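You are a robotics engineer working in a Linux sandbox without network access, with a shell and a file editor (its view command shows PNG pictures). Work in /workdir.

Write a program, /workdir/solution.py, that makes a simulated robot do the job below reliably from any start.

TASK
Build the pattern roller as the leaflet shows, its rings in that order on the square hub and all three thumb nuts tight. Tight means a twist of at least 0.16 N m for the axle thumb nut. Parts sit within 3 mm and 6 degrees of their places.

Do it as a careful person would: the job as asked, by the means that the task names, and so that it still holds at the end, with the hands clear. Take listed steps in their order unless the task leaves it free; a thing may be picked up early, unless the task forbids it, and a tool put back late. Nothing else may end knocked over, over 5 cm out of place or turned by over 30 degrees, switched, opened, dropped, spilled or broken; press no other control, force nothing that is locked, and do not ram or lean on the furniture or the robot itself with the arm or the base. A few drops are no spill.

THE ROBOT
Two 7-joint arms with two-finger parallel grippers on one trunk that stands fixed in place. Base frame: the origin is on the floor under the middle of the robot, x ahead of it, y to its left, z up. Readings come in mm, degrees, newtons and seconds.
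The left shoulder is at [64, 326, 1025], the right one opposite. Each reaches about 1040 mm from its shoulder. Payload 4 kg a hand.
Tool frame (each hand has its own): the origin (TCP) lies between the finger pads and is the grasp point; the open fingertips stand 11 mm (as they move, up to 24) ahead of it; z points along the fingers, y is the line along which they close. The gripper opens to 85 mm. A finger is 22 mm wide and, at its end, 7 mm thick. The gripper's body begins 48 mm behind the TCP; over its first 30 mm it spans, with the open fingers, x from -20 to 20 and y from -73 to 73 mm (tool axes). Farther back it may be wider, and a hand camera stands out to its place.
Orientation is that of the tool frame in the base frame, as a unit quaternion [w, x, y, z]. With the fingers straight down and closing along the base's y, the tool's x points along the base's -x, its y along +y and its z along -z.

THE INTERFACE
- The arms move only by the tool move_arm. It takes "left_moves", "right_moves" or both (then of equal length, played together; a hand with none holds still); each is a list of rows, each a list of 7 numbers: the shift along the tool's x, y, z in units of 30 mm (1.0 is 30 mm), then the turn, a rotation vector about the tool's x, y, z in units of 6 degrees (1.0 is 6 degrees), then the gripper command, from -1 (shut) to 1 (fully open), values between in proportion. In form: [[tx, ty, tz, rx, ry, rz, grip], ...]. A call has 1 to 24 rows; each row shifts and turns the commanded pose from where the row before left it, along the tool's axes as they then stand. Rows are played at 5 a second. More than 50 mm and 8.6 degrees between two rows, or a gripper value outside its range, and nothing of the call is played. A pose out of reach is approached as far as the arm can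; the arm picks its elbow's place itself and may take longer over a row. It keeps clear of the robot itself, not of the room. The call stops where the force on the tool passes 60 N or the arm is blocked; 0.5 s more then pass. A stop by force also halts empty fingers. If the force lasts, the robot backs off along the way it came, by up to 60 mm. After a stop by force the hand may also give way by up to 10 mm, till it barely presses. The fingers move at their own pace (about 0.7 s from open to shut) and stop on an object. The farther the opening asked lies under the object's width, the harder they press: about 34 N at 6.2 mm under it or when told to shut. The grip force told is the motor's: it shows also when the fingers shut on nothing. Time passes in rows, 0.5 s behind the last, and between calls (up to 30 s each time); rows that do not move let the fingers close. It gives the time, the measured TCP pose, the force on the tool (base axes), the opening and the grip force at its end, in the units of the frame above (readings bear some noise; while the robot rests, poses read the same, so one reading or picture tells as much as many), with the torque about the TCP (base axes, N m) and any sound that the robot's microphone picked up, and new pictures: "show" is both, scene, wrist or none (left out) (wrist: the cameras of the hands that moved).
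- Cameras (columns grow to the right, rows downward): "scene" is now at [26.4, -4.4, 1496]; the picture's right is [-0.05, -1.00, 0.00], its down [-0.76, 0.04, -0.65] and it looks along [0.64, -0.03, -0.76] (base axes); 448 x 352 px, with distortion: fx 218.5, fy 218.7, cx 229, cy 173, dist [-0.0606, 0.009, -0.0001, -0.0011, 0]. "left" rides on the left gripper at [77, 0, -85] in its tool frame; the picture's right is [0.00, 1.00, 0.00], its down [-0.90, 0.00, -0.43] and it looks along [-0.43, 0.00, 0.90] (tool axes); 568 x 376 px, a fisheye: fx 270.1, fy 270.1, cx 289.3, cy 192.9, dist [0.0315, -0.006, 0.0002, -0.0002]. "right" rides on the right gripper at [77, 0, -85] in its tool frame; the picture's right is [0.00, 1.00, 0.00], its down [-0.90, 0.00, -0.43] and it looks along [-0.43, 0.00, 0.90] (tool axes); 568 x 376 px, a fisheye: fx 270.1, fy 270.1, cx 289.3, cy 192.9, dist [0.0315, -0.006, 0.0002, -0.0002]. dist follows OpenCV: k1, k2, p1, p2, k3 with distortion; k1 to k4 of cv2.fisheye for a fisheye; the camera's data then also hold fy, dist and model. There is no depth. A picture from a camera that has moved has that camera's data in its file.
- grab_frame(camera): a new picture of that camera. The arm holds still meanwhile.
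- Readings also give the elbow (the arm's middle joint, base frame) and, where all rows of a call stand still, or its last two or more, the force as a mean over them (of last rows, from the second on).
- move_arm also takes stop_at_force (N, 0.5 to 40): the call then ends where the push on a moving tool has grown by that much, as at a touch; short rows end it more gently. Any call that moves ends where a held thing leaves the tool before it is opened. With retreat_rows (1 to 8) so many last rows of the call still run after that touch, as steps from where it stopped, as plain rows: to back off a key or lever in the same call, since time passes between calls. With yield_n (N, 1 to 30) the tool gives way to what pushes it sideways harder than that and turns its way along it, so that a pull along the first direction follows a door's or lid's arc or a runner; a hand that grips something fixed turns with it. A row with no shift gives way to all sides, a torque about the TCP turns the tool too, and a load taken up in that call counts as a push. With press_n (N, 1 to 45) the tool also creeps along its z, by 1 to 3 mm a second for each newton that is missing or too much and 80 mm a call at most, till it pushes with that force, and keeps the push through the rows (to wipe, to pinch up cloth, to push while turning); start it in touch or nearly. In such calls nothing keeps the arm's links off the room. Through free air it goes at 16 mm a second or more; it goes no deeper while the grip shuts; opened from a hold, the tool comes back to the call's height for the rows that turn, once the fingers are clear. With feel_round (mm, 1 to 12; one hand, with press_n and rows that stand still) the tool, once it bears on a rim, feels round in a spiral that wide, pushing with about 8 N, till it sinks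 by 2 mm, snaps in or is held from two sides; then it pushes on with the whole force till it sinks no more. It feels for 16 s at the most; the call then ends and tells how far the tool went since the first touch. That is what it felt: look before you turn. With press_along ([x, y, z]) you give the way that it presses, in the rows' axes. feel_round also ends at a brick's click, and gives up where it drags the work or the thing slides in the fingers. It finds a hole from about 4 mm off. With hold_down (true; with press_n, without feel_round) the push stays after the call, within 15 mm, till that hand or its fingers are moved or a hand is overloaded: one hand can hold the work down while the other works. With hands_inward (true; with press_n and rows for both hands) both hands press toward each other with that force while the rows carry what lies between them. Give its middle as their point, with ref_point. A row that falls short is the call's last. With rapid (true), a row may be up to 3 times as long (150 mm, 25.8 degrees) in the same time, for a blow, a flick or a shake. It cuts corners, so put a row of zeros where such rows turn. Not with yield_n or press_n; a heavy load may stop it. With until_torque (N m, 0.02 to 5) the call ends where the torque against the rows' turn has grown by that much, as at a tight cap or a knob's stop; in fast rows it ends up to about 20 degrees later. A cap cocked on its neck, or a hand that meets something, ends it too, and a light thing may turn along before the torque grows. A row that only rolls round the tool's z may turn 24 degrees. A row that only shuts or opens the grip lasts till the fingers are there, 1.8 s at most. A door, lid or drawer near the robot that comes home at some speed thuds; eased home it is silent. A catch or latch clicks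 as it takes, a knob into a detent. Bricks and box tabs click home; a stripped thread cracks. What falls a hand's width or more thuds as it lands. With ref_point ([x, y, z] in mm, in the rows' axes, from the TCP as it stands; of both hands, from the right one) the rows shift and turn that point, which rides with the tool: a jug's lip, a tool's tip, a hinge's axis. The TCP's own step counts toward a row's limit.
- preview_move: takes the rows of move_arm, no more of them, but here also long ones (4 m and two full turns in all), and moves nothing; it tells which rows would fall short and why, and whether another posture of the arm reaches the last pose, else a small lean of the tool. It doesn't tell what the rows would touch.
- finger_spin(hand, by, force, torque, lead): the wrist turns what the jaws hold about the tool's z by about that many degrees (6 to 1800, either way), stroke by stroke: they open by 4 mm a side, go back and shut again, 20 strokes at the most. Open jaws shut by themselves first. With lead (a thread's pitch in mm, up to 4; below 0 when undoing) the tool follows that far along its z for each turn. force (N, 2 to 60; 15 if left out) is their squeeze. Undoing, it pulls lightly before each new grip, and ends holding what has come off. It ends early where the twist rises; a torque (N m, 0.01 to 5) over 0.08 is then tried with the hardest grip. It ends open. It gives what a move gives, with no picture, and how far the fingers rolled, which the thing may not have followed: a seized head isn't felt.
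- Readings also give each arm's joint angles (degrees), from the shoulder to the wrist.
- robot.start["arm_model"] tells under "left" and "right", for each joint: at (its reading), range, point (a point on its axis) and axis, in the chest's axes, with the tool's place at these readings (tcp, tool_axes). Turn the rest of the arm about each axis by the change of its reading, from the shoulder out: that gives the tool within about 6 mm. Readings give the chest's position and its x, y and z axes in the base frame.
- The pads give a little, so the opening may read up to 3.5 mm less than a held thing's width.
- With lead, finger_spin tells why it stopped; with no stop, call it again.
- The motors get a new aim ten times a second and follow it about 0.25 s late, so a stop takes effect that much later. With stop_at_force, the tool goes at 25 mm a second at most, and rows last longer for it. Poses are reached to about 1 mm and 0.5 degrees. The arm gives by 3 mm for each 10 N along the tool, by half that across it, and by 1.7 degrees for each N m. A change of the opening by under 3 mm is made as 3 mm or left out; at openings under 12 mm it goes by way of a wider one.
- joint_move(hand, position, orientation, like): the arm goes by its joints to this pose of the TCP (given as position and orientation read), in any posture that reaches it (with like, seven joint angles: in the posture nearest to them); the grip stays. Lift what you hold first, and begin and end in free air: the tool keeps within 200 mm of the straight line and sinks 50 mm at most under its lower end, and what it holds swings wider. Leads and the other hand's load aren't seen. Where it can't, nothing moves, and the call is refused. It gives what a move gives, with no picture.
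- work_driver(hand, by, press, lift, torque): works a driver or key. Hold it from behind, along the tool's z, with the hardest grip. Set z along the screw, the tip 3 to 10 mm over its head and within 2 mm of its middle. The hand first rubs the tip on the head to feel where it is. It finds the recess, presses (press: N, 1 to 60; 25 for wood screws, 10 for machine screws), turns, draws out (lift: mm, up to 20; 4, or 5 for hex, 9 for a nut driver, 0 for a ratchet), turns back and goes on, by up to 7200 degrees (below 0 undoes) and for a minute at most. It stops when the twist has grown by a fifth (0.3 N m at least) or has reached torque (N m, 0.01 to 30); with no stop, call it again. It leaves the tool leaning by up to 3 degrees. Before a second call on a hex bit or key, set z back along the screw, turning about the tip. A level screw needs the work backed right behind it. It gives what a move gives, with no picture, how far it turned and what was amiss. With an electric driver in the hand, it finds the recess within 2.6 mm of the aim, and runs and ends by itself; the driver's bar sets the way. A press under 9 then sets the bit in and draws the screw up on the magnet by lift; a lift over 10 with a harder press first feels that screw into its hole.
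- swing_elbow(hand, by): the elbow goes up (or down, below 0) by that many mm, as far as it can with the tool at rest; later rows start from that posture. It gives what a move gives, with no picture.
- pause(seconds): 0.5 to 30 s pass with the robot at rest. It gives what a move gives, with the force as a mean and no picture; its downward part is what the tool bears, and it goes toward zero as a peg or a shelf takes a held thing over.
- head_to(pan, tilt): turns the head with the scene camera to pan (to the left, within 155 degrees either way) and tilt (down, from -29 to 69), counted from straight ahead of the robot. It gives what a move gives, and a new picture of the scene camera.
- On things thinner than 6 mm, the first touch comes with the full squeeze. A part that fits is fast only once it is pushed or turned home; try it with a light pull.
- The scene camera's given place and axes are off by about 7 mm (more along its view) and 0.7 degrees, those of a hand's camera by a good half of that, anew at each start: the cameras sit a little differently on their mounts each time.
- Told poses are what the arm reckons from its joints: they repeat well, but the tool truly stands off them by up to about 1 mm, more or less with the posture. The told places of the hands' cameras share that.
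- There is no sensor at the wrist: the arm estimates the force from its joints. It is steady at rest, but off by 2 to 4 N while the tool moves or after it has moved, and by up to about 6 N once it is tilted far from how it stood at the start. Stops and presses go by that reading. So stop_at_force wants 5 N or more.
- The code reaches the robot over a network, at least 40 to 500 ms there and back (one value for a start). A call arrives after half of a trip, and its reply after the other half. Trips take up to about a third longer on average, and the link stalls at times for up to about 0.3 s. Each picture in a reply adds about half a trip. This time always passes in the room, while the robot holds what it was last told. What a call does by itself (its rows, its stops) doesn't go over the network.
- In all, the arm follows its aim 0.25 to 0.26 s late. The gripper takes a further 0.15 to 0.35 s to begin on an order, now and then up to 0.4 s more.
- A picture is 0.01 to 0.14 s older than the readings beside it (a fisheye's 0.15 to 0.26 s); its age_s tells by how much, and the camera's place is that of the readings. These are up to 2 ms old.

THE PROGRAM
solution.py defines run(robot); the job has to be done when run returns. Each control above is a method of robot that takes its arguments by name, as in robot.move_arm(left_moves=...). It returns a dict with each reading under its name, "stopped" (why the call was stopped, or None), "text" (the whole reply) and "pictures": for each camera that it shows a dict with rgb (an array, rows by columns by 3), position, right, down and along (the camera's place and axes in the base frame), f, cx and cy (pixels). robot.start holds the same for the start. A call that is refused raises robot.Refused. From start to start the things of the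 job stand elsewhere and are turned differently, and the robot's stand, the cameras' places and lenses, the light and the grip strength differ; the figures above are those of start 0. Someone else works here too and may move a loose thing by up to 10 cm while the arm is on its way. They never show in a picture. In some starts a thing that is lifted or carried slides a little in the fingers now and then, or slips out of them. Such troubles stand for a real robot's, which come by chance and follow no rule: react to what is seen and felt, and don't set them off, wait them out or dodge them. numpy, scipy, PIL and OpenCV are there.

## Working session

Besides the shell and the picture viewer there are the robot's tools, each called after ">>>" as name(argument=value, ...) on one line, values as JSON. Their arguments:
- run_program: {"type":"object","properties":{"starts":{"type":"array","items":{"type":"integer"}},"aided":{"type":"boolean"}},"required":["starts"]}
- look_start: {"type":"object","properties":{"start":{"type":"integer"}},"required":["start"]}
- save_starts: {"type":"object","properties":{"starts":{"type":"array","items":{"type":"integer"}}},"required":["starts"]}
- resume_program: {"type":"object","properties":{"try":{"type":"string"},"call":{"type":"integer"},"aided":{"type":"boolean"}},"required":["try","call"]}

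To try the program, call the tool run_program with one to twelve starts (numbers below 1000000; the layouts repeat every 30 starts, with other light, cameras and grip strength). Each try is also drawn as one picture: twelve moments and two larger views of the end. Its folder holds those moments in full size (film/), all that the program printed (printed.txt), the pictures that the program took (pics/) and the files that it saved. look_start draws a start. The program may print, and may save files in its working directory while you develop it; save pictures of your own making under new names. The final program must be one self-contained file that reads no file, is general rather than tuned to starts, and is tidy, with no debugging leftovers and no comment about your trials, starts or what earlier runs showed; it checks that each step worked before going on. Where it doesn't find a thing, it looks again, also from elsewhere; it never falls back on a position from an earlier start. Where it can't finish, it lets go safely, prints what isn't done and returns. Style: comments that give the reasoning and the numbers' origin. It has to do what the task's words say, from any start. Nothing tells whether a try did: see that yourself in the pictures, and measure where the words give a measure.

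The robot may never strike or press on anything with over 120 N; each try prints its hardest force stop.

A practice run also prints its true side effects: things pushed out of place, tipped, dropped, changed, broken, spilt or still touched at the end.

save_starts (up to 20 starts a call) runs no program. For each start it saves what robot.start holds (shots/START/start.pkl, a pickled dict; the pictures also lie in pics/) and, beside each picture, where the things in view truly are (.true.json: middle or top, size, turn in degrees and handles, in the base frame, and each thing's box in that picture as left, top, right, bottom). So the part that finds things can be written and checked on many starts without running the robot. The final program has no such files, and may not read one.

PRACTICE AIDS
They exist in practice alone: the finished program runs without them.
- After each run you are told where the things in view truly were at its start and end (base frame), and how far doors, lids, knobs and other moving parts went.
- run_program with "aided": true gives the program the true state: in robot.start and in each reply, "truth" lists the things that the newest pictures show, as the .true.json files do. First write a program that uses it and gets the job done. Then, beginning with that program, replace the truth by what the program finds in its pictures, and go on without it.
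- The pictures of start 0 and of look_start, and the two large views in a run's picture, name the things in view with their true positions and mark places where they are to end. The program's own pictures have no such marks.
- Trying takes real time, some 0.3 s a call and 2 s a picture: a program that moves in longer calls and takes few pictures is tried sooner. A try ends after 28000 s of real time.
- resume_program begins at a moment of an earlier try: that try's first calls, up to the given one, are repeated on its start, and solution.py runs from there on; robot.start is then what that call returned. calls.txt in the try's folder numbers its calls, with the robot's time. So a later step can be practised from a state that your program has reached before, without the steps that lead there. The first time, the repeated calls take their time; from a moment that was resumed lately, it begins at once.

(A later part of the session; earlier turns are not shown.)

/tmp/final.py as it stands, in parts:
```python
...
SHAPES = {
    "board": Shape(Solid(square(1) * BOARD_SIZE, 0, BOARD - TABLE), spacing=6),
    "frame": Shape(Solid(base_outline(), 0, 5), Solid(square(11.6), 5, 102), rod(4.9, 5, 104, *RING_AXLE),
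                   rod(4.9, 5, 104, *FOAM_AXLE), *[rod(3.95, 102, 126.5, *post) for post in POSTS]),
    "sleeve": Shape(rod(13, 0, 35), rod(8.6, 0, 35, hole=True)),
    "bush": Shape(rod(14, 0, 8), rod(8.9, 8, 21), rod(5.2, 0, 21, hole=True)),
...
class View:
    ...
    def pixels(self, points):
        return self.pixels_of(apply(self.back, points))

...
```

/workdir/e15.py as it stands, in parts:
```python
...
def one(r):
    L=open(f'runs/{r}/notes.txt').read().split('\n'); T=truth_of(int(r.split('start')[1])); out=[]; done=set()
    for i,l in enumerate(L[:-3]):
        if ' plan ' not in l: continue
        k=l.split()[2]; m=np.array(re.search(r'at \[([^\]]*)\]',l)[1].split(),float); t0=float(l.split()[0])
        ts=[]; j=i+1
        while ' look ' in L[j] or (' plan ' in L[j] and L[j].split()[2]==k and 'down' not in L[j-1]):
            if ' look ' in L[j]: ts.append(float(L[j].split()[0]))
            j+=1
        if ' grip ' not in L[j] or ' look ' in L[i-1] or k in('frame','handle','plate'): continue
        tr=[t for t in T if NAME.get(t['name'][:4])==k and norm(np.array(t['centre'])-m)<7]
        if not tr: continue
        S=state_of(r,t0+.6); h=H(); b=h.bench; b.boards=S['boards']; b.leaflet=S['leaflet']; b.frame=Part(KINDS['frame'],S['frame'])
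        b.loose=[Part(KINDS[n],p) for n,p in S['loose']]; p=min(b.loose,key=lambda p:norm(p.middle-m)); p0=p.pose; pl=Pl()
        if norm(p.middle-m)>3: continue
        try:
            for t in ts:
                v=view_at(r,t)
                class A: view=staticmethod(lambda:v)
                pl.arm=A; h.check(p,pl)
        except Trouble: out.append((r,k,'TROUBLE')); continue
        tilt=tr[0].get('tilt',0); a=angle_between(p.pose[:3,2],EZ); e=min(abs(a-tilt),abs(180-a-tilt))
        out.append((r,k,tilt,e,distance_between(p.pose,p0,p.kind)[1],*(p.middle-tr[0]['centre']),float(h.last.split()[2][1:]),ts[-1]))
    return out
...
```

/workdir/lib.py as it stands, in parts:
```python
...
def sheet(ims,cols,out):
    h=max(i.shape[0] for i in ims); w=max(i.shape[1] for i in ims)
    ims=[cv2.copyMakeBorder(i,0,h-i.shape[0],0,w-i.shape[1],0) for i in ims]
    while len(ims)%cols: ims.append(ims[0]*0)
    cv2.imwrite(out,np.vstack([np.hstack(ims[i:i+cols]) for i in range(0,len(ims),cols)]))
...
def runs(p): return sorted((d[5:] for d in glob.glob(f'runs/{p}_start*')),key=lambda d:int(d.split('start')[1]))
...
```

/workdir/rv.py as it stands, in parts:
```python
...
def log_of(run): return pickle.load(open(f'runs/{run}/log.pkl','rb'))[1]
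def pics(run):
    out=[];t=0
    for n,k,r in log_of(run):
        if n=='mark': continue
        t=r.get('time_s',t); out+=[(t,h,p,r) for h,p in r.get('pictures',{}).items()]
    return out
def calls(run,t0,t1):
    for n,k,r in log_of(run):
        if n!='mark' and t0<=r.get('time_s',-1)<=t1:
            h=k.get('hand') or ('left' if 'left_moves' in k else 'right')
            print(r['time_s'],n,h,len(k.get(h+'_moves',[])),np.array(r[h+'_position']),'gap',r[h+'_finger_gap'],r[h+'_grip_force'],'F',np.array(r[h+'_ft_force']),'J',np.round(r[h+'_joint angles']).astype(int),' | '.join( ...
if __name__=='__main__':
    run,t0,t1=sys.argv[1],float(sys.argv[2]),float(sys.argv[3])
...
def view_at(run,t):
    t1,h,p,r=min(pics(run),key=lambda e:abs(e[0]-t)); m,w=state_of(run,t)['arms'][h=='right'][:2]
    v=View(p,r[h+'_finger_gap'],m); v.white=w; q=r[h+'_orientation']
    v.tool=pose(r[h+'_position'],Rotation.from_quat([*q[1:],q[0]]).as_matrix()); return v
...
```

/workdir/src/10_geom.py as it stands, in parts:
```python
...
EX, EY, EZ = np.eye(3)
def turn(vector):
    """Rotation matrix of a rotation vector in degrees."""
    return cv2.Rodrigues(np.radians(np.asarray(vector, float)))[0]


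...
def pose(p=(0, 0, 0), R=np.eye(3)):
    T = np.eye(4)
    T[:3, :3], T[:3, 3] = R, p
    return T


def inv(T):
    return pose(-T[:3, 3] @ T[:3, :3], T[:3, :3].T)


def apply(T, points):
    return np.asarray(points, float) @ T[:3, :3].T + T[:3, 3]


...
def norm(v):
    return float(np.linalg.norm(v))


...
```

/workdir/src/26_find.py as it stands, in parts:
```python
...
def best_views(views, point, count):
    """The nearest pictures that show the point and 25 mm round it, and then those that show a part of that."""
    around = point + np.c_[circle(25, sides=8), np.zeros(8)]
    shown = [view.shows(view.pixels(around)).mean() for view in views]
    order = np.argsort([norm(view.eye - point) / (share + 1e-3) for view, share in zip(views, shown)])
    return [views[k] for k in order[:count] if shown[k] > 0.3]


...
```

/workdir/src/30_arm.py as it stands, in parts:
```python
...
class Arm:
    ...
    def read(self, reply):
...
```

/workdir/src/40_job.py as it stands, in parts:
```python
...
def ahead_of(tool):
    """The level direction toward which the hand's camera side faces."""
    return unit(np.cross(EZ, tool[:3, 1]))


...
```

```bash
cd /workdir && awk '/STEP fit the foam/{p=1} p' runs/030_start0/notes.txt | cut -c1-170 | head -48; echo ======; awk '/STEP fit the foam/{p=1} p' runs/030_start12/notes.txt | cut -c1-170 | head -30; echo =====; awk '/STEP fit the handle/{p=1} p' runs/030_start22/notes.txt | cut -c1-170 | head -12; cat mp.py zc.py
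```

```text
516 STEP fit the foam on the foam axle at 13 mm 
516  plan foam left cost 0.1 at [822. 370. 786.] tilt 11 pick az-4/l24 put az-12/l35
528   look foam s0.76 moved 0.7 0.0
530   look foam s0.04 moved 0.0 0.0
530 TROUBLE the foam is no longer where it was
Looking again: the foam is no longer where it was
580 stock 0.71 sle77 pla76 han72 nut89 nut84 nut74 foa72 bus67
580  plan foam left cost 2.6 at [836. 298. 782.] tilt 0 pick az-2/l24 put az-15/l24
607   look foam s0.91 moved 0.9 0.0
609   look foam s0.81 moved 1.8 0.0
614   grip True gap 47.6 1.7N F[ 0.1 -0.8  3.1] 
616   hand s0.59 [-0.4  1.  -1.8] [0.1 0.6 0.2]
623   hand s0.15 [-0.1 -0.5  0.2] [ 0.1  0.2 -0. ]
623 TROUBLE the foam isn't seen in the fingers
Looking again: the foam isn't seen in the fingers
633   down [ 0.6  0.  -0.9] F[-1.6 -1.6 -0.1] 
684 stock 0.76 sle83 pla82 han70 nut87 nut84 nut85 bus77 foa76
684  plan foam left cost 2.8 at [849.  45. 767.] tilt 90 pick az-126/l-35s-30 put az-27/l55
715   look foam s0.75 moved 0.2 0.0
718   look foam s0.56 moved 0.6 0.0
722   grip True gap 47.6 1.4N F[-0.9 -0.7  0.8] 
724   hand s0.47 [1.8 0.2 0.1] [-0.   0.7 -0. ]
733   hand s0.02 [-2.3  0.1  1.5] [ 0. -1.  0.]
733 TROUBLE the foam isn't seen in the fingers
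Looking again: the foam isn't seen in the fingers
743   down [ 0.5 -0.1 15.6] F[-1.1 -1.1  1.2] stopped in row 3 (left hand): the force on the tool changed by as much as was asked; the commanded pose now lies on the row'
796 stock 0.70 sle77 pla81 han72 nut84 nut86 nut82 foa69 bus68
796 TROUBLE there is no room to grip the foam
Looking again: there is no room to grip the foam
868 stock 0.71 sle75 pla79 han74 nut85 nut82 nut78 foa67 bus65
868 TROUBLE there is no room to grip the foam
Looking again: there is no room to grip the foam
952 stock 0.73 sle78 pla79 han69 nut81 nut85 nut82 foa72 bus73
952 TROUBLE there is no room to grip the foam
Looking again: there is no room to grip the foam
1012 stock 0.69 sle70 pla77 han73 nut78 nut80 nut76 foa71 bus69
1012 TROUBLE there is no room to grip the foam
Stopped: there is no room to grip the foam. Not done: fit the foam on the foam axle at 13 mm; fit the bush on the foam axle at 84 mm; fit the handle on the tie post at 40
======
585 STEP fit the foam on the foam axle at 13 mm 
585  plan foam left cost 0.1 at [816. 326. 787.] tilt 13 pick az0/l32 put az-13/l45
604   look foam s0.78 moved 0.7 0.0
606   look foam s0.84 moved 2.0 0.8
611   grip True gap 47.2 2.4N F[-1.8 -1.3  2.8] 
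613   hand s0.56 [-0.  -0.2 -0.4] [ 0.  -2.7 -0. ]
618   hand s0.61 [ 0.2  0.1 -1.2] [-0.  -1.1 -0. ]
620   down [ 0.7 -0.1  1.2] F[-1.7 -1.2  4.7] 
622  plan foam left cost 1.6 at [656. 210. 790.] tilt 0 pick az-13/l12 put az-13/l12
626   look foam s0.87 moved 3.6 0.0
628   look foam s0.65 moved 0.2 0.0
633   grip True gap 47.5 2.1N F[-1.2 -1.7  3.1] 
635   hand s0.49 [-1.2 -0.  -0.2] [ 0.1 -0.5 -0.1]
640   hand s0.57 [-0.9 -0.2 -0.2] [-0.1 -0.7 -0. ]
640   frame s0.72 n1 [-0.6  0.6  0.2] 61.2
649   lower h113.1/13 off[0. 0.] F[-0.4 -0.3  1.7] stopped in row 8
649   hand s0.13 [-3.  -0.2  0.7] [-0.1 -0.3  0. ]
661   lower h18.5/13 off[0.9 0. ] F[-0.5 -2.1  3.3] 
661   hand s0.16 [ 0.6 -0.4  0.9] [0.2 0.7 0. ]
668   lower h15.0/13 off[1.8 0. ] F[-2.4 -3.   2.3] 
668   hand s0.09 [ 1.7 -0.1 -1.4] [ 0.   0.9 -0. ]
676   frame s0.20 n9 [-2.9  5.1  0.1] 63.8
676 TROUBLE the frame is no longer where it was
Looking again: the frame is no longer where it was
725 stock 0.43 sle79 pla75 han68 nut88 nut85 nut83 bus64
725 TROUBLE the foam wasn't found
Looking again: the foam wasn't found
810 stock 0.43 sle83 pla82 han72 nut89 nut90 nut86 bus71
810 TROUBLE the foam wasn't found
Looking again: the foam wasn't found
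=====
1186 STEP fit the handle on the tie post at 40 mm 
1186  plan handle right cost 3.0 at [ 808. -388.  762.] tilt 9 pick az67/l10s15 put az58/l15s23
1202   look handle s0.72 moved 1.6 0.1
1205   look handle s0.03 moved 0.0 0.0
1205 TROUBLE the handle is no longer where it was
Looking again: the handle is no longer where it was
1252 stock 0.68 sle88 pla78 nut78 nut77 nut72 han67
1252 TROUBLE there is no room to grip the handle
Looking again: there is no room to grip the handle
1325 stock 0.72 sle85 pla75 nut85 nut85 nut70 han65
1325 TROUBLE there is no room to grip the handle
Looking again: there is no room to grip the handle
# mp.py RUN:t RUN:t ... -> pictures nearest to these times
from rv import *
ims=[]
for a in sys.argv[1:]:
    r,t=a.split(':'); r=r.replace('s','_start'); P=pics(r)
    for tt in t.split(','):
        t1,h,p,_=min(P,key=lambda e:abs(e[0]-float(tt)))
        ims.append(cv2.putText(np.ascontiguousarray(p['rgb'][20:,84:484,::-1]),f'{r[4:]} {t1:.0f} {h}',(4,16),0,.55,(0,0,255),2))
sheet(ims,min(3,len(ims)),'v/s.png')
# zc.py RUNsS:t@x,y,z ... -> zoomed crops round a point (z.B. part place); 'h' = round the TCP
from rv import *
import functools, rv
rv.log_of=functools.lru_cache(2)(rv.log_of)
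ims=[]
for a in sys.argv[1:]:
    r,rest=a.split(':'); r=r.replace('s','_start'); ts,at=rest.split('@')
    for t in ts.split(','):
        v=view_at(r,float(t)); p=apply(v.tool,[0,0,18]) if at=='h' else np.array(eval(at),float)
        c=v.pixels(p[None])[0]; rad=int(max(18,270*32/norm(v.eye-p))); im=cv2.getRectSubPix(v.rgb[...,::-1].astype(np.uint8),(2*rad,2*rad),tuple(map(float,c)))
        ims.append(cv2.putText(cv2.resize(im,(260,260),interpolation=cv2.INTER_CUBIC),f'{r[9:]} {t}',(4,16),0,.55,(0,0,255),2))
sheet(ims,min(5,len(ims)),'v/s.png')
```

```bash
cd /workdir && rm -f v/s.png; python3 mp.py 030s0:609,616,623,718,724,733; python3 rv.py 030_start0 612 634 q >/dev/null; python3 - <<'EOF'
from rv import *
np.set_printoptions(precision=1,suppress=True,linewidth=220)
calls('030_start0',613,624)
calls('030_start0',721,734)
EOF
rm -f v/s.png; python3 mp.py 030s0:609,616,623,718,724,733
```

```text
613.8 move_arm left 5 [835.8 297.7 814.7] gap 47.6 1.7 F [ 0.1 -0.8  3.1] J [ -2  61 -12  54  15  42  -8] 
615.7 move_arm left 6 [835.3 298.1 831.3] gap 47.6 0.5 F [ 0.   0.3 -1. ] J [ -2  60 -12  54  15  44  -8] 
619.9 move_arm left 22 [695.1 133.  846.9] gap 47.3 0.0 F [-1.7 -0.5 -1.4] J [ 15  45  -7  84  19  29 -25] stopped in row 10 (left hand): the held thing left the tool; the commanded pose is now the measured one
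623.2 move_arm left 13 [580.1  -1.4 955.1] gap 47.3 0.0 F [-1.5  0.2  0.1] J [ 32  32  -7  85  19  42 -35] 
722.1 move_arm left 5 [843.9  49.5 780. ] gap 47.6 1.4 F [-0.9 -0.7  0.8] J [ 27  73 -12  47  66  46  46] 
724.0 move_arm left 6 [844.6  49.6 798. ] gap 47.6 0.6 F [-0.6 -1.8 -1.3] J [ 27  71 -13  47  66  47  47] 
730.9 move_arm left 24 [708.  149.8 882.3] gap 47.3 0.1 F [-2.1 -0.5 -1.9] J [ 12  39  -1 103  47  -8  -8] stopped in row 17 (left hand): the held thing left the tool; the commanded pose is now the measured one
733.3 move_arm left 9 [655.6 187.6 814.7] gap 47.3 0.0 F [-2.8 -0.5 -1.6] J [  6  48   3 121  29 -46  -9] 
```

View /workdir/v/s.png

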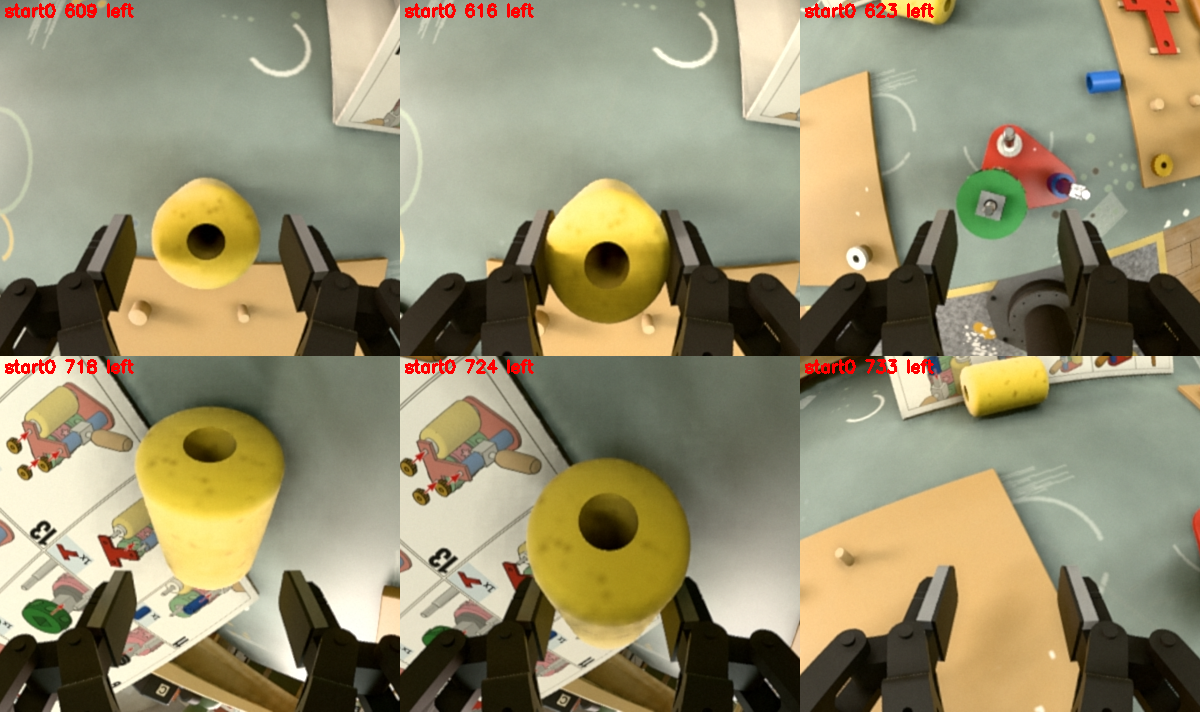

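```bash
cd /workdir && cat > e21.py <<'EOF'
from rv import *
from multiprocessing import Pool
def one(r):
    L=open(f'runs/{r}/notes.txt').read().split('\n'); log=[(n,k,x) for n,k,x in log_of(r) if n=='move_arm']; out=[]
    for i,l in enumerate(L):
        if ' plan foam' not in l: continue
        j=i+1
        while ' look ' in L[j]: j+=1
        if 'grip True' not in L[j]: continue
        t0=float(L[j].split()[0]); h=l.split()[3]; e=j+1
        while not any(w in L[e] for w in(' down ',' frame ','TROUBLE','DROP')): e+=1
        if 'DROP' in L[e]: continue
        t1=float(L[e].split()[0]); C=[x for n,k,x in log if t0-.6<=x['time_s']<=t1+.6 and h+'_moves' in k]
        lo=[x.split()[2] for x in L[e:e+12] if ' lower ' in x and '/13' in x] if ' frame ' in L[e] else []
        out.append(f"{r[:3]}s{r[9:]} {t0:.0f} {' '.join(l.split()[-6:-2][0::1]).replace('pick ','')} g{C[0][h+'_finger_gap']} "+' '.join(f"{x[h+'_grip_force']}{'!' if x['stopped'] else ''}" for x in C)+' | '+' '.join(x.split()[2] for x in L[j+1:e] if ' hand ' in x)+(' LOST' if 'TROUBLE' in L[e] else '')+' '+' '.join(x[1:-3] for x in lo))
    return out
if __name__=='__main__':
    with Pool(2) as P: print('\n'.join(sum(P.map(one,sum([runs(a) for a in sys.argv[1:]],[]),1),[])))
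EOF
python3 e21.py 026 027 028 030; rm -f v/s.png; python3 mp.py 030s12:635,640,649,661,668,676
```

```text
026s31 431 tilt 0 az13/l12 g47.6 2.0 0.6 1.5 | s0.59 s0.56 12.6
026s32 450 tilt 0 az3/l24 g47.7 1.0 0.7 1.7 | s0.64 s0.63 12.9
026s33 508 tilt 13 az1/l15s9 g47.6 3.3 1.3 1.1 | s0.64 s0.63 12.6
026s34 392 tilt 0 az2/l12 g47.2 3.6 1.7 0.7 | s0.55 s0.69 12.7
026s36 405 tilt 0 az-3/l12 g48.0 1.7 1.5 0.7 | s0.55 s0.71 11.5
026s38 446 tilt 15 az-0/l30 g47.5 2.1 1.5 1.7 1.1 | s0.60 s0.66 
026s38 468 tilt 0 az-13/l12 g47.1 1.6 1.5 1.5 | s0.46 s0.53 13.4
026s44 378 tilt 0 az14/l12 g47.7 1.2 1.3 1.9 | s0.65 s0.65 10.8
026s54 430 tilt 13 az12/l13s6 g48.0 7.8 2.2! 1.4 1.3 | s0.62 s0.72 9.7 19.3 22.8 17.7 18.6 20.9
026s55 469 tilt 11 az2/l23 g47.7 2.2 1.3 1.4 | s0.64 s0.64 13.2
026s56 364 tilt 13 az5/l22 g47.3 1.4 1.1 1.5 1.7 | s0.60 s0.67 
026s56 385 tilt 0 az-11/l12 g47.3 1.1 1.3 1.5 | s0.50 s0.59 13.4
026s57 421 tilt 0 az11/l12 g47.6 1.9 1.1 1.5 | s0.61 s0.65 20.3 13.4
027s39 674 tilt 0 az0/l12 g46.1 1.2 1.9 1.2 | s0.58 s0.68 8.9
027s41 507 tilt 0 az10/l12 g46.4 1.1 2.2 1.7 | s0.52 s0.63 14.1
027s45 395 tilt 0 az-0/l24 g47.6 1.9 1.1 1.8 | s0.62 s0.55 16.7
027s47 412 tilt 0 az-21/l45 g45.3 2.1 2.2 1.8 2.6 | s0.50 s0.54 
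027s47 436 tilt 0 az-2/l12 g47.7 1.5 1.5 2.1 | s0.59 s0.67 13.7
027s48 412 tilt 11 az1/l24 g45.5 2.2 1.7 1.0 0.8 | s0.64 s0.68 
027s48 438 tilt 0 az-5/l12 g47.5 1.3 0.8 1.0 | s0.62 s0.67 13.1
027s49 483 tilt 0 az5/l35 g47.2 1.0 1.2 1.1 1.0 | s0.69 s0.74 
027s49 503 tilt 0 az-17/l12 g47.6 1.5 0.7 1.3 | s0.61 s0.67 13.4
027s51 386 tilt 0 az2/l24 g47.2 1.4 0.5 0.5 | s0.59 s0.58 12.8
027s52 408 tilt 0 az6/l12 g47.6 2.2 2.2 1.5 | s0.52 s0.53 14.8
027s53 436 tilt 10 az24/l26 g45.2 2.2 1.8 2.0 2.5 2.3! 2.2! 2.1 | s0.56 s0.69 
027s53 465 tilt 0 az-7/l12 g46.3 1.6 1.9 1.5 | s0.54 s0.62 11.9
027s58 572 tilt 15 az-1/l30 g47.6 1.6! 1.6 0.6 1.0 1.2 | s0.72 s0.51 
027s58 595 tilt 0 az-11/l12 g47.6 2.1 1.3 1.2 | s0.53 s0.55 13.3
027s59 442 tilt 12 az-1/l23 g45.1 2.3 1.9 1.4 1.5 | s0.71 s0.64 
027s59 468 tilt 0 az-16/l12 g47.6 2.1 2.0 1.1 | s0.55 s0.65 13.9
027s65 412 tilt 0 az-3/l12 g47.9 2.0 1.5 1.4 | s0.53 s0.61 12.8
028s66 372 tilt 0 az-1/l12 g45.2 18.7 1.2 1.3 | s0.60 s0.68 13.8
028s69 372 tilt 0 az-2/l12 g46.3 1.9 1.1 0.9 | s0.54 s0.67 20.9 15.1
028s71 554 tilt 0 az13/l12 g47.2 1.1 1.2 1.4 | s0.54 s0.57 14.0
028s77 410 tilt 0 az-14/l45 g47.6 1.2 1.0 1.3 1.3 | s0.65 s0.71 
028s77 431 tilt 0 az-2/l12 g48.0 1.6 2.2! 1.5 1.6 | s0.47 s0.60 13.9
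028s79 403 tilt 0 az5/l35 g47.7 1.7 1.0 0.9 1.3 | s0.72 s0.72 
028s79 424 tilt 0 az-16/l12 g47.1 1.4! 1.5 0.7 1.2 | s0.57 s0.59 14.1
028s84 371 tilt 13 az12/l13s6 g47.5 2.1 1.1 1.2 | s0.63 s0.67 12.1
028s85 420 tilt 11 az-0/l23 g47.3 1.9 1.6 0.9 | s0.59 s0.65 14.3
028s87 429 tilt 0 az9/l24 g47.6 1.4 1.2 1.0 | s0.59 s0.62 11.2
028s88 498 tilt 0 az-3/l24 g47.2 1.6 1.0 1.1 | s0.67 s0.66 12.0
028s91 428 tilt 0 az3/l12 g46.4 1.6! 1.6 1.8 1.6 | s0.56 s0.67 16.6
028s94 512 tilt 0 az1/l12 g47.1 1.4 1.6 1.6 | s0.56 s0.58 11.0
028s95 475 tilt 0 az4/l12 g47.7 1.6 1.9 1.2 | s0.59 s0.69 9.6
030s0 614 tilt 0 az-2/l24 g47.6 1.7 0.5 0.0! 0.0 | s0.59 s0.15 LOST 
030s0 722 tilt 90 az-126/l-35s-30 g47.6 1.4 0.6 0.1! 0.0 | s0.47 s0.02 LOST 
030s2 775 tilt 0 az-10/l12 g48.0 1.6 1.2 1.0 | s0.60 s0.67 9.6
030s3 735 tilt 12 az17/l25s6 g47.9 2.3 2.0! 1.3 0.9 0.8 | s0.68 s0.62 
030s3 758 tilt 0 az-19/l12 g47.3 2.0 1.5 1.3 | s0.57 s0.64 13.1
030s7 529 tilt 14 az4/l20s13 g47.6 1.4 1.1 1.1 | s0.60 s0.60 11.0
030s8 969 tilt 14 az1/l31 g47.7 2.0 0.8 0.4 1.7 | s0.65 s0.69 
030s8 992 tilt 0 az-6/l12 g47.1 1.6 1.5 2.1 | s0.53 s0.61 11.5
030s10 932 tilt 0 az-4/l35 g47.5 1.4 1.9! 1.4 1.9 1.1 | s0.51 s0.56 
030s10 960 tilt 0 az-6/l12 g47.2 2.3 2.0 1.5 | s0.57 s0.63 10.7
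030s12 611 tilt 13 az0/l32 g47.2 2.4 1.3 1.7 2.4 | s0.56 s0.61 
030s12 633 tilt 0 az-13/l12 g47.5 2.1 1.7 2.2 | s0.49 s0.57 113.1 18.5 15.0
030s13 757 tilt 90 az26/l45 g47.7 1.2 1.2 0.6 1.3 2.4! 2.8 | s0.64 s0.66 
030s13 785 tilt 0 az-3/l12 g47.1 1.7 1.3 1.2 | s0.67 s0.68 14.4
030s20 900 tilt 0 az-7/l12 g46.4 1.1 1.3 2.0 | s0.51 s0.67 11.8
030s21 581 tilt 0 az-1/l12 g47.2 1.4 0.5 1.1 | s0.55 s0.57 13.9
030s22 1120 tilt 0 az-2/l12 g45.6 2.5 1.7 2.3 | s0.52 s0.66 21.9 12.8
```

View /workdir/v/s.png

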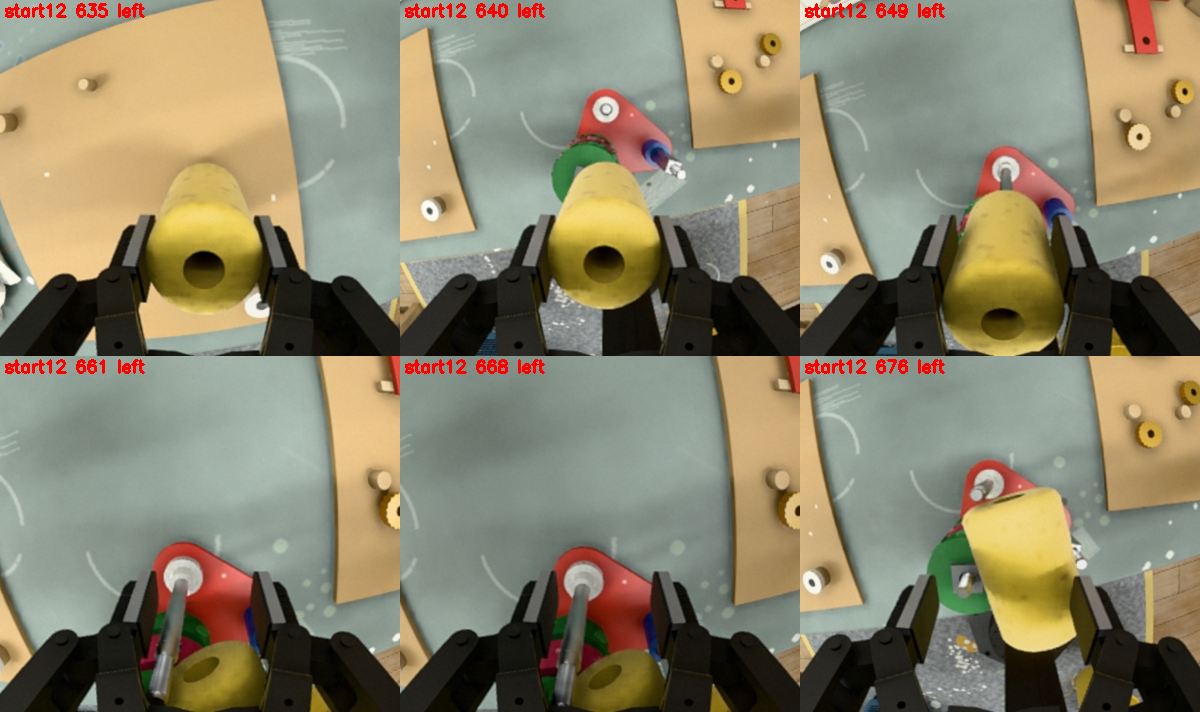

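```bash
cd /workdir && cat > e22.py <<'EOF'
from rv import *
import functools, rv
from multiprocessing import Pool
np.set_printoptions(precision=1,suppress=True,linewidth=220)
rv.log_of=functools.lru_cache(1)(rv.log_of)
def T_of(x,h):
    q=x[h+'_orientation']; return pose(x[h+'_position'],Rotation.from_quat([*q[1:],q[0]]).as_matrix())
def one(r):
    L=open(f'runs/{r}/notes.txt').read().split('\n'); out=[]
    for i,l in enumerate(L):
        if ' lower ' in l and '/13 ' in l and ' frame ' in L[i-1]:
            t0,t1=float(L[i-1].split()[0]),float(l.split()[0])
            C=[(k,x) for n,k,x in rv.log_of(r) if n=='move_arm' and t0-.6<=x['time_s']<=t1+.6]
            h='left' if 'left_moves' in C[0][0] else 'right'; x=C[0][1]; tr={t['name'][:4]:t for t in x['truth']}
            f=tr['foam']; fr=tr['patt']; rel=apply(inv(T_of(x,h)),f['centre']); T=T_of(C[1][1],h); mid=apply(T,rel)
            F=pose(fr['centre'],turn((fr['yaw' if 'yaw' in fr else 'turn']+90)*EZ)); ax=apply(F,np.array([65,-29,0])-SHAPES['frame'].middle*[1,1,0])
            a=ahead_of(T); d=mid-ax
            out.append(f"{r} {t0} ahead {d@a:.1f} side {d@T[:3,1]:.1f} z {mid[2]-42-740:.1f} tilt {f.get('tilt')} rel {rel} {l.split()[2]}")
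            if r.endswith('12'): out.append(str(f))
    return out
if __name__=='__main__':
    with Pool(2) as P: print('\n'.join(sum(P.map(one,runs('030'),1),[])))
EOF
python3 e22.py; python3 - <<'EOF'
from rv import *
np.set_printoptions(precision=1,suppress=True,linewidth=220)
calls('030_start12',627,650)
for n,k,x in log_of('030_start12'):
    if n=='move_arm' and 'truth' in x and x.get('pictures') and 610<x['time_s']<650: print(x['time_s'],[(t['centre'],t.get('tilt')) for t in x['truth'] if t['name'][:4] in('foam','patt')])
EOF
```

```text
030_start2 781.0 ahead 0.2 side -0.5 z 130.9 tilt 1 rel [-6.  -0.5 31.3] h9.6/13
030_start3 765.0 ahead 0.1 side 1.8 z 131.0 tilt 1 rel [-5.2 -0.6 30.2] h13.1/13
030_start7 538.0 ahead -0.0 side 1.1 z 133.0 tilt 1 rel [-11.7   0.5  28.4] h11.0/13
030_start8 1000.0 ahead 0.2 side -1.2 z 133.1 tilt 0 rel [-5.4 -0.5 30.9] h11.5/13
030_start10 968.0 ahead -0.5 side -1.1 z 131.0 tilt 1 rel [-6.7 -0.1 30.6] h10.7/13
030_start12 640.0 ahead -9.5 side 0.1 z 131.1 tilt 1 rel [-6.7  0.9 35. ] h113.1/13
{'name': 'foam feed sleeve', 'centre': [568.0, -49.0, 916.0], 'size': [55.0, 55.0, 84.0], 'yaw': 122.0, 'tilt': 1, 'foot_top_z': [873.0, 958.0]}
030_start13 791.0 ahead 0.8 side 0.9 z 131.0 tilt 1 rel [-7.1 -0.2 30. ] h14.4/13
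030_start20 910.0 ahead 0.3 side -0.6 z 131.2 tilt 1 rel [-4.1  0.  30.6] h11.8/13
030_start21 589.0 ahead -0.3 side -1.2 z 130.9 tilt 0 rel [-7.3  1.  30.2] h13.9/13
030_start22 1130.0 ahead 0.4 side -0.9 z 133.3 tilt 0 rel [-6.2 -0.3 30. ] h21.9/13
628.5 move_arm left 7 [659.7 209.8 854.1] gap 65.9 0.0 F [-1.  -0.7  1. ] J [  6  44 -10  81  10  44  -5] 
630.9 move_arm left 4 [659.  209.4 820.9] gap 65.9 0.0 F [-0.8 -1.2  1.9] J [  6  46 -10  83  10  40  -5] 
633.1 move_arm left 5 [659.4 209.3 821.6] gap 47.5 2.1 F [-1.2 -1.7  3.1] J [  6  46 -10  83  10  40  -5] 
635.0 move_arm left 6 [659.7 209.2 839.2] gap 47.5 1.7 F [-0.6 -0.2  0.4] J [  6  45 -10  82  10  42  -5] 
640.5 move_arm left 16 [567.3 -47.8 951.6] gap 47.5 2.2 F [ 0.6 -0.6  1.3] J [ 36  40  -6  67  10  62 -31] 
645.2 move_arm left 16 [618.6 -60.5 948.7] gap 47.5 2.2 F [-0.7 -0.8  3.5] J [ 35  47  -5  54  10  67 -28] stopped in row 14 (left hand): the held thing left the tool; the commanded pose is now the measured one
646.2 move_arm left 2 [625.8 -62.  948.8] gap 47.5 2.2 F [-0.5  0.3  4.8] J [ 35  48  -5  52  10  68 -27] 
649.1 move_arm left 24 [626.1 -61.2 925.9] gap 47.2 1.6 F [-0.4 -0.3  1.7] J [ 35  49  -5  55  10  64 -28] stopped in row 8 (left hand): the force on the tool changed by as much as was asked; the commanded pose now lies on the row's line, as far along as the tool got
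612.8 [([588.0, -78.0, 803.0], 0), ([818.0, 325.0, 804.0], 14)]
617.5 [([588.0, -78.0, 803.0], 0), ([659.0, 209.0, 814.0], 2)]
626.3 [([588.0, -78.0, 803.0], 0), ([660.0, 209.0, 790.0], 0)]
628.5 [([588.0, -78.0, 803.0], 0), ([660.0, 209.0, 790.0], 0)]
635.0 [([588.0, -78.0, 803.0], 0), ([661.0, 209.0, 807.0], 0)]
640.5 [([588.0, -78.0, 803.0], 0), ([568.0, -49.0, 916.0], 1)]
```

```bash
cd /workdir && for s in 8 13; do grep -B6 -A3 "TROUBLE.*left the tool" runs/030_start$s/notes.txt | grep -v "^Looking" | cut -c1-130; done; echo; sed -n '/STEP fit the leaf on the ring axle at 77/,/STEP fit the foam/p' runs/030_start22/notes.txt | grep -v "^Looking" | cut -c1-130
```

```text
597 stock 0.66 lea78 flo79 sle71 pla78 nut86 nut84 nut74 spa71 foa69 han64 spa78 bus68
597  plan spacer left cost 1.5 at [661. 179. 752.] tilt 0 pick az0/l35 put az-31/l35
628   look spacer s0.88 moved 0.3 0.6
631   look spacer s0.82 moved 0.1 0.3
636   grip True gap 44.1 41.3N F[ 0.2  1.9 -1.8] 
639 TROUBLE the left arm was stopped: stopped in row 5 (left hand): the held thing left the tool; the commanded pose is now the me
694 stock 0.76 lea80 flo79 sle79 pla80 nut88 nut83 nut77 spa72 foa73 han69 spa83 bus68
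694  plan spacer left cost 2.3 at [642. 154. 752.] tilt 0 pick az-71/l35 put az-75/l35
--
812   confirm 0.98 0.79 dz -0.7 yaw -0.0
812 STEP fit the leaf on the ring axle at 77 mm 
812  plan leaf left cost 0.1 at [583. 344. 760.] tilt 0 pick az26/l35 put az-29/l35
816   look leaf s0.86 moved 2.9 1.3
819   look leaf s0.88 moved 0.2 0.2
824   grip True gap 54.9 41.7N F[ 0.2  0.8 -1.9] 
827 TROUBLE the left arm was stopped: stopped in row 8 (left hand): the held thing left the tool; the commanded pose is now the me
882 stock 0.69 sle77 pla80 nut79 nut86 nut74 foa69 lea70 han62 bus64
882  plan leaf left cost 0.2 at [572. 264. 760.] tilt 0 pick az29/l35 put az-15/l35
882 stock 0.69 sle70 pla79 nut87 nut86 bus82 nut72 han67
882  plan bush right cost 4.1 at [594. 134. 761.] tilt 115 pick az167/l-30 put az27/l35
909   look bush s0.88 moved 2.1 0.0
911   look bush s0.75 moved 2.0 2.8
915   grip True gap 26.0 37.3N F[0.2 1.5 2.2] 
918 TROUBLE the right arm was stopped: stopped in row 5 (right hand): the held thing left the tool; the commanded pose is now the 
976 stock 0.72 sle72 pla80 nut87 nut76 nut73 han72 bus73
976  plan bush left cost 2.5 at [617. 125. 760.] tilt 115 pick az14/l-19s14 put az-62/l45
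--
1270   confirm 0.79 0.99 dz 1.1 yaw 0.0
1270 STEP fit the nut on the tie post at 118.5 mm 
1270  plan nut right cost 1.0 at [ 512. -485.  749.] tilt 16 pick az-87/l-0s-16 put az15/l-0
1278   look nut s0.93 moved 0.2 0.0
1281   look nut s0.77 moved 0.3 0.0
1285   grip True gap 28.5 37.0N F[0.3 1.2 1. ] 
1288 TROUBLE the right arm was stopped: stopped in row 6 (right hand): the held thing left the tool; the commanded pose is now the
1336 stock 0.59 nut70
1336  plan nut right cost 0.3 at [ 525. -448.  755.] tilt 0 pick az-61/l35 put az15/l35

577 STEP fit the leaf on the ring axle at 77 mm 
577  plan leaf left cost 0.2 at [549. 367. 760.] tilt 0 pick az1/l24 put az-32/l24
581   look leaf s0.93 moved 0.4 0.1
584   look leaf s0.78 moved 0.1 0.3
588   grip True gap 54.3 36.3N F[-1.2  2.   0.5] 
DROP at [555.  201.3 852. ] 8 14
596 TROUBLE dropped on purpose
648 stock 0.70 foa71 sle89 pla77 nut80 nut81 nut76 han67 bus51
648 TROUBLE the leaf wasn't found
728 stock 0.70 foa75 sle83 pla76 nut83 nut82 lea50 han64 nut68 bus52
728  plan leaf left cost 0.5 at [551. 195. 775.] tilt 26 pick az-70/l9s-7 put az0/l35
771   look leaf s0.47 moved 1.1 3.7
774   look leaf s0.42 moved 0.0 0.7
780   grip True gap 42.6 35.9N F[-5.6  0.7 15. ] 
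782 TROUBLE the fingers didn't get round the leaf
784 TROUBLE the left arm fell short
836 stock 0.68 foa73 sle91 pla78 nut79 nut83 nut72 lea69 han67 bus76
836  plan leaf left cost 0.7 at [532. 191. 777.] tilt 88 pick az24/l-43 put az-56/l45
874   look leaf s0.72 moved 1.8 8.7
875 TROUBLE the left arm fell short
926 stock 0.71 foa78 sle90 pla81 nut85 nut85 nut73 lea68 bus77 han68
926  plan leaf left cost 2.0 at [532. 191. 777.] tilt 89 pick az24/l-17 put az-57/l72
949   look leaf s0.65 moved 1.0 0.7
952   look leaf s0.53 moved 0.3 0.5
957   grip True gap 53.6 35.9N F[ 0.7  0.5 -1. ] 
964   hand s0.27 [-5.2  0.5 -0.7] [ 0.3 19.8 -1.5]
964 TROUBLE the leaf isn't seen in the fingers
973   down [0.4 0.5 7. ] F[0.4 0.4 1.3] stopped in row 4 (left hand): the force on the tool changed by as much as was asked; the c
1028 stock 0.66 foa71 sle87 pla74 nut77 nut79 bus76 lea72 han66 nut68
1028  plan leaf left cost 2.2 at [535. 191. 777.] tilt 90 pick az-156/l-55 put az-6/l35
1066   look leaf s0.66 moved 2.3 0.2
1069   look leaf s0.61 moved 1.0 7.1
1075   grip True gap 54.3 37.0N F[-1.3  0.4 -0.2] 
1084   hand s0.59 [0.3 0.8 2.5] [ 0.  -0.4  0.4]
1084   frame s0.69 n1 [ 0.2 -0.3 -0.2] 58.1
1090   lower h97.8/77 off[0. 0.] F[-1.2  0.3  0. ] stopped in row 1
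1090   hand s0.78 [-0.2  0.4 -2.5] [ 0.   1.5 -0.2]
1094   lower h101.0/77 off[0.9 0. ] F[-2.1 -1.3 -0.2] stopped in row 4
1097   lower h100.4/77 off[0.5 0.8] F[-0.9  0.3 -0.2] stopped in row 3
1101   lower h76.3/77 off[-0.4  0.8] F[-2.   0.3  0.6] stopped in row 8
1105   frame s0.74 n1 [-0.4  0.2 -0.2] 58.0
1105   confirm 0.83 0.94 dz 0.3 yaw 0.0
1105 STEP fit the foam on the foam axle at 13 mm 
```

```bash
cd /workdir && python3 - <<'EOF'
import glob,collections,re
D=collections.defaultdict(list)
for f in glob.glob('runs/02[678]_*/notes.txt')+glob.glob('runs/030_*/notes.txt'):
    L=open(f).read().split('\n'); k=None
    for i,l in enumerate(L[:-1]):
        if 'STEP' in l: k=l.split()[4]
        if ' lower ' in l and ' hand ' in L[i+1]:
            h=float(re.search(r'h(-?[\d.]+)/',l)[1]); s=float(L[i+1].split()[2][1:])
            D[k,'top' if h>110 else 'mid' if h>60 else 'low'].append((s,f[5:8]+'s'+f.split('start')[1].split('/')[0]+':'+l.split()[0]))
for k in sorted(D): v=sorted(D[k]); print(k,len(v),'med',v[len(v)//2][0],v[:4])
EOF
```

```text
('bush', 'top') 1 med 0.81 [(0.81, '026s34:440')]
('flower', 'mid') 25 med 0.91 [(0.67, '030s22:534'), (0.69, '028s95:379'), (0.69, '030s12:509'), (0.69, '030s3:460')]
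('foam', 'low') 56 med 0.59 [(0.09, '030s12:668'), (0.16, '030s12:661'), (0.26, '028s94:535'), (0.28, '027s39:696')]
('foam', 'top') 1 med 0.13 [(0.13, '030s12:649')]
('handle', 'mid') 5 med 0.38 [(0.36, '027s47:611'), (0.38, '027s47:549'), (0.38, '027s47:556'), (0.46, '027s47:620')]
('leaf', 'mid') 45 med 0.86 [(0.59, '026s33:480'), (0.67, '028s87:285'), (0.69, '027s52:380'), (0.69, '028s95:447')]
('plate', 'top') 8 med 0.82 [(0.77, '030s3:1078'), (0.79, '026s36:660'), (0.79, '027s41:646'), (0.79, '027s49:665')]
('sleeve', 'mid') 1 med 0.65 [(0.65, '027s47:798')]
('spacer', 'mid') 2 med 0.8 [(0.65, '026s57:370'), (0.8, '026s56:315')]
```

```bash
cd /workdir && cat > zc2.py <<'EOF'
# zc2.py RUNsS:t0-t1@x,y,z ... -> nearest picture in that time span, cropped 90 mm round the point
from rv import *
import functools, rv
rv.log_of=functools.lru_cache(1)(rv.log_of)
ims=[]
for a in sys.argv[1:]:
    r,rest=a.split(':'); r=r.replace('s','_start'); ts,at=rest.split('@'); t0,t1=map(float,ts.split('-')); p=np.array(eval(at),float)
    V=[view_at(r,t) for t,h,_,_ in pics(r) if t0<=t<=t1]
    for v in best_views(V,p,2):
        c=v.pixels(p[None])[0]; rad=int(270*90/norm(v.eye-p)); im=cv2.getRectSubPix(v.rgb[...,::-1].astype(np.uint8),(2*rad,2*rad),tuple(map(float,c)))
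        ims.append(cv2.putText(cv2.resize(im,(300,300),interpolation=cv2.INTER_CUBIC),f'{r[9:]}',(4,16),0,.55,(0,0,255),2))
sheet(ims,4,'v/s.png')
EOF
rm -f v/s.png; python3 zc2.py 030s22:1206-1255@867,-389,755 030s20:1036-1090@573,-110,752 030s0:744-800@873,79,767 030s15:200-276@591,-31,756 030s10:1290-1365@651,40,858 030s12:680-730@570,-60,864; python3 - <<'EOF'
from rv import *
for r,k in(('030_start22','roll'),('030_start20','tie '),('030_start10','axle'),('030_start15','flan')):
    seen=[]
    for n,kk,x in log_of(r):
        if n!='mark' and x.get('pictures'):
            for t in x.get('truth') or []:
                e=(tuple(t['centre']),t.get('tilt'))
                if t['name'][:4]==k and all(norm(np.subtract(e[0],o[0]))>3 for o in seen) and e[0][2]<870: seen.append(e); print(r,x.get('time_s'),e,t['yaw'])
EOF
```

```text
030_start22 20.4 ((809.0, -387.0, 761.0), 10) -24.0
030_start22 1205.0 ((867.0, -389.0, 755.0), 98) 161.0
030_start20 22.0 ((560.0, -250.0, 765.0), 0) -132.0
030_start20 22.0 ((642.0, -126.0, 765.0), 0) 166.0
030_start20 168.5 ((573.0, -110.0, 752.0), 90) 62.0
030_start20 266.2 ((616.0, 38.0, 762.0), 0) -137.0
030_start20 425.6 ((592.0, -20.0, 762.0), 0) -138.0
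030_start20 1034.8 ((553.0, 20.0, 762.0), 0) -141.0
030_start10 21.6 ((510.0, -370.0, 747.0), 0) -84.0
030_start10 21.6 ((669.0, -242.0, 755.0), 0) 97.0
030_start10 1235.2 ((651.0, 39.0, 858.0), 1) 138.0
030_start10 1326.5 ((647.0, 88.0, 866.0), 0) -35.0
030_start15 20.1 ((523.0, 182.0, 758.0), 0) -123.0
030_start15 20.1 ((567.0, 130.0, 760.0), 180) -90.0
030_start15 198.7 ((591.0, -31.0, 756.0), 115) 98.0
030_start15 690.7 ((549.0, 210.0, 788.0), 129) -83.0
030_start15 706.0 ((541.0, 207.0, 761.0), 90) -65.0
```

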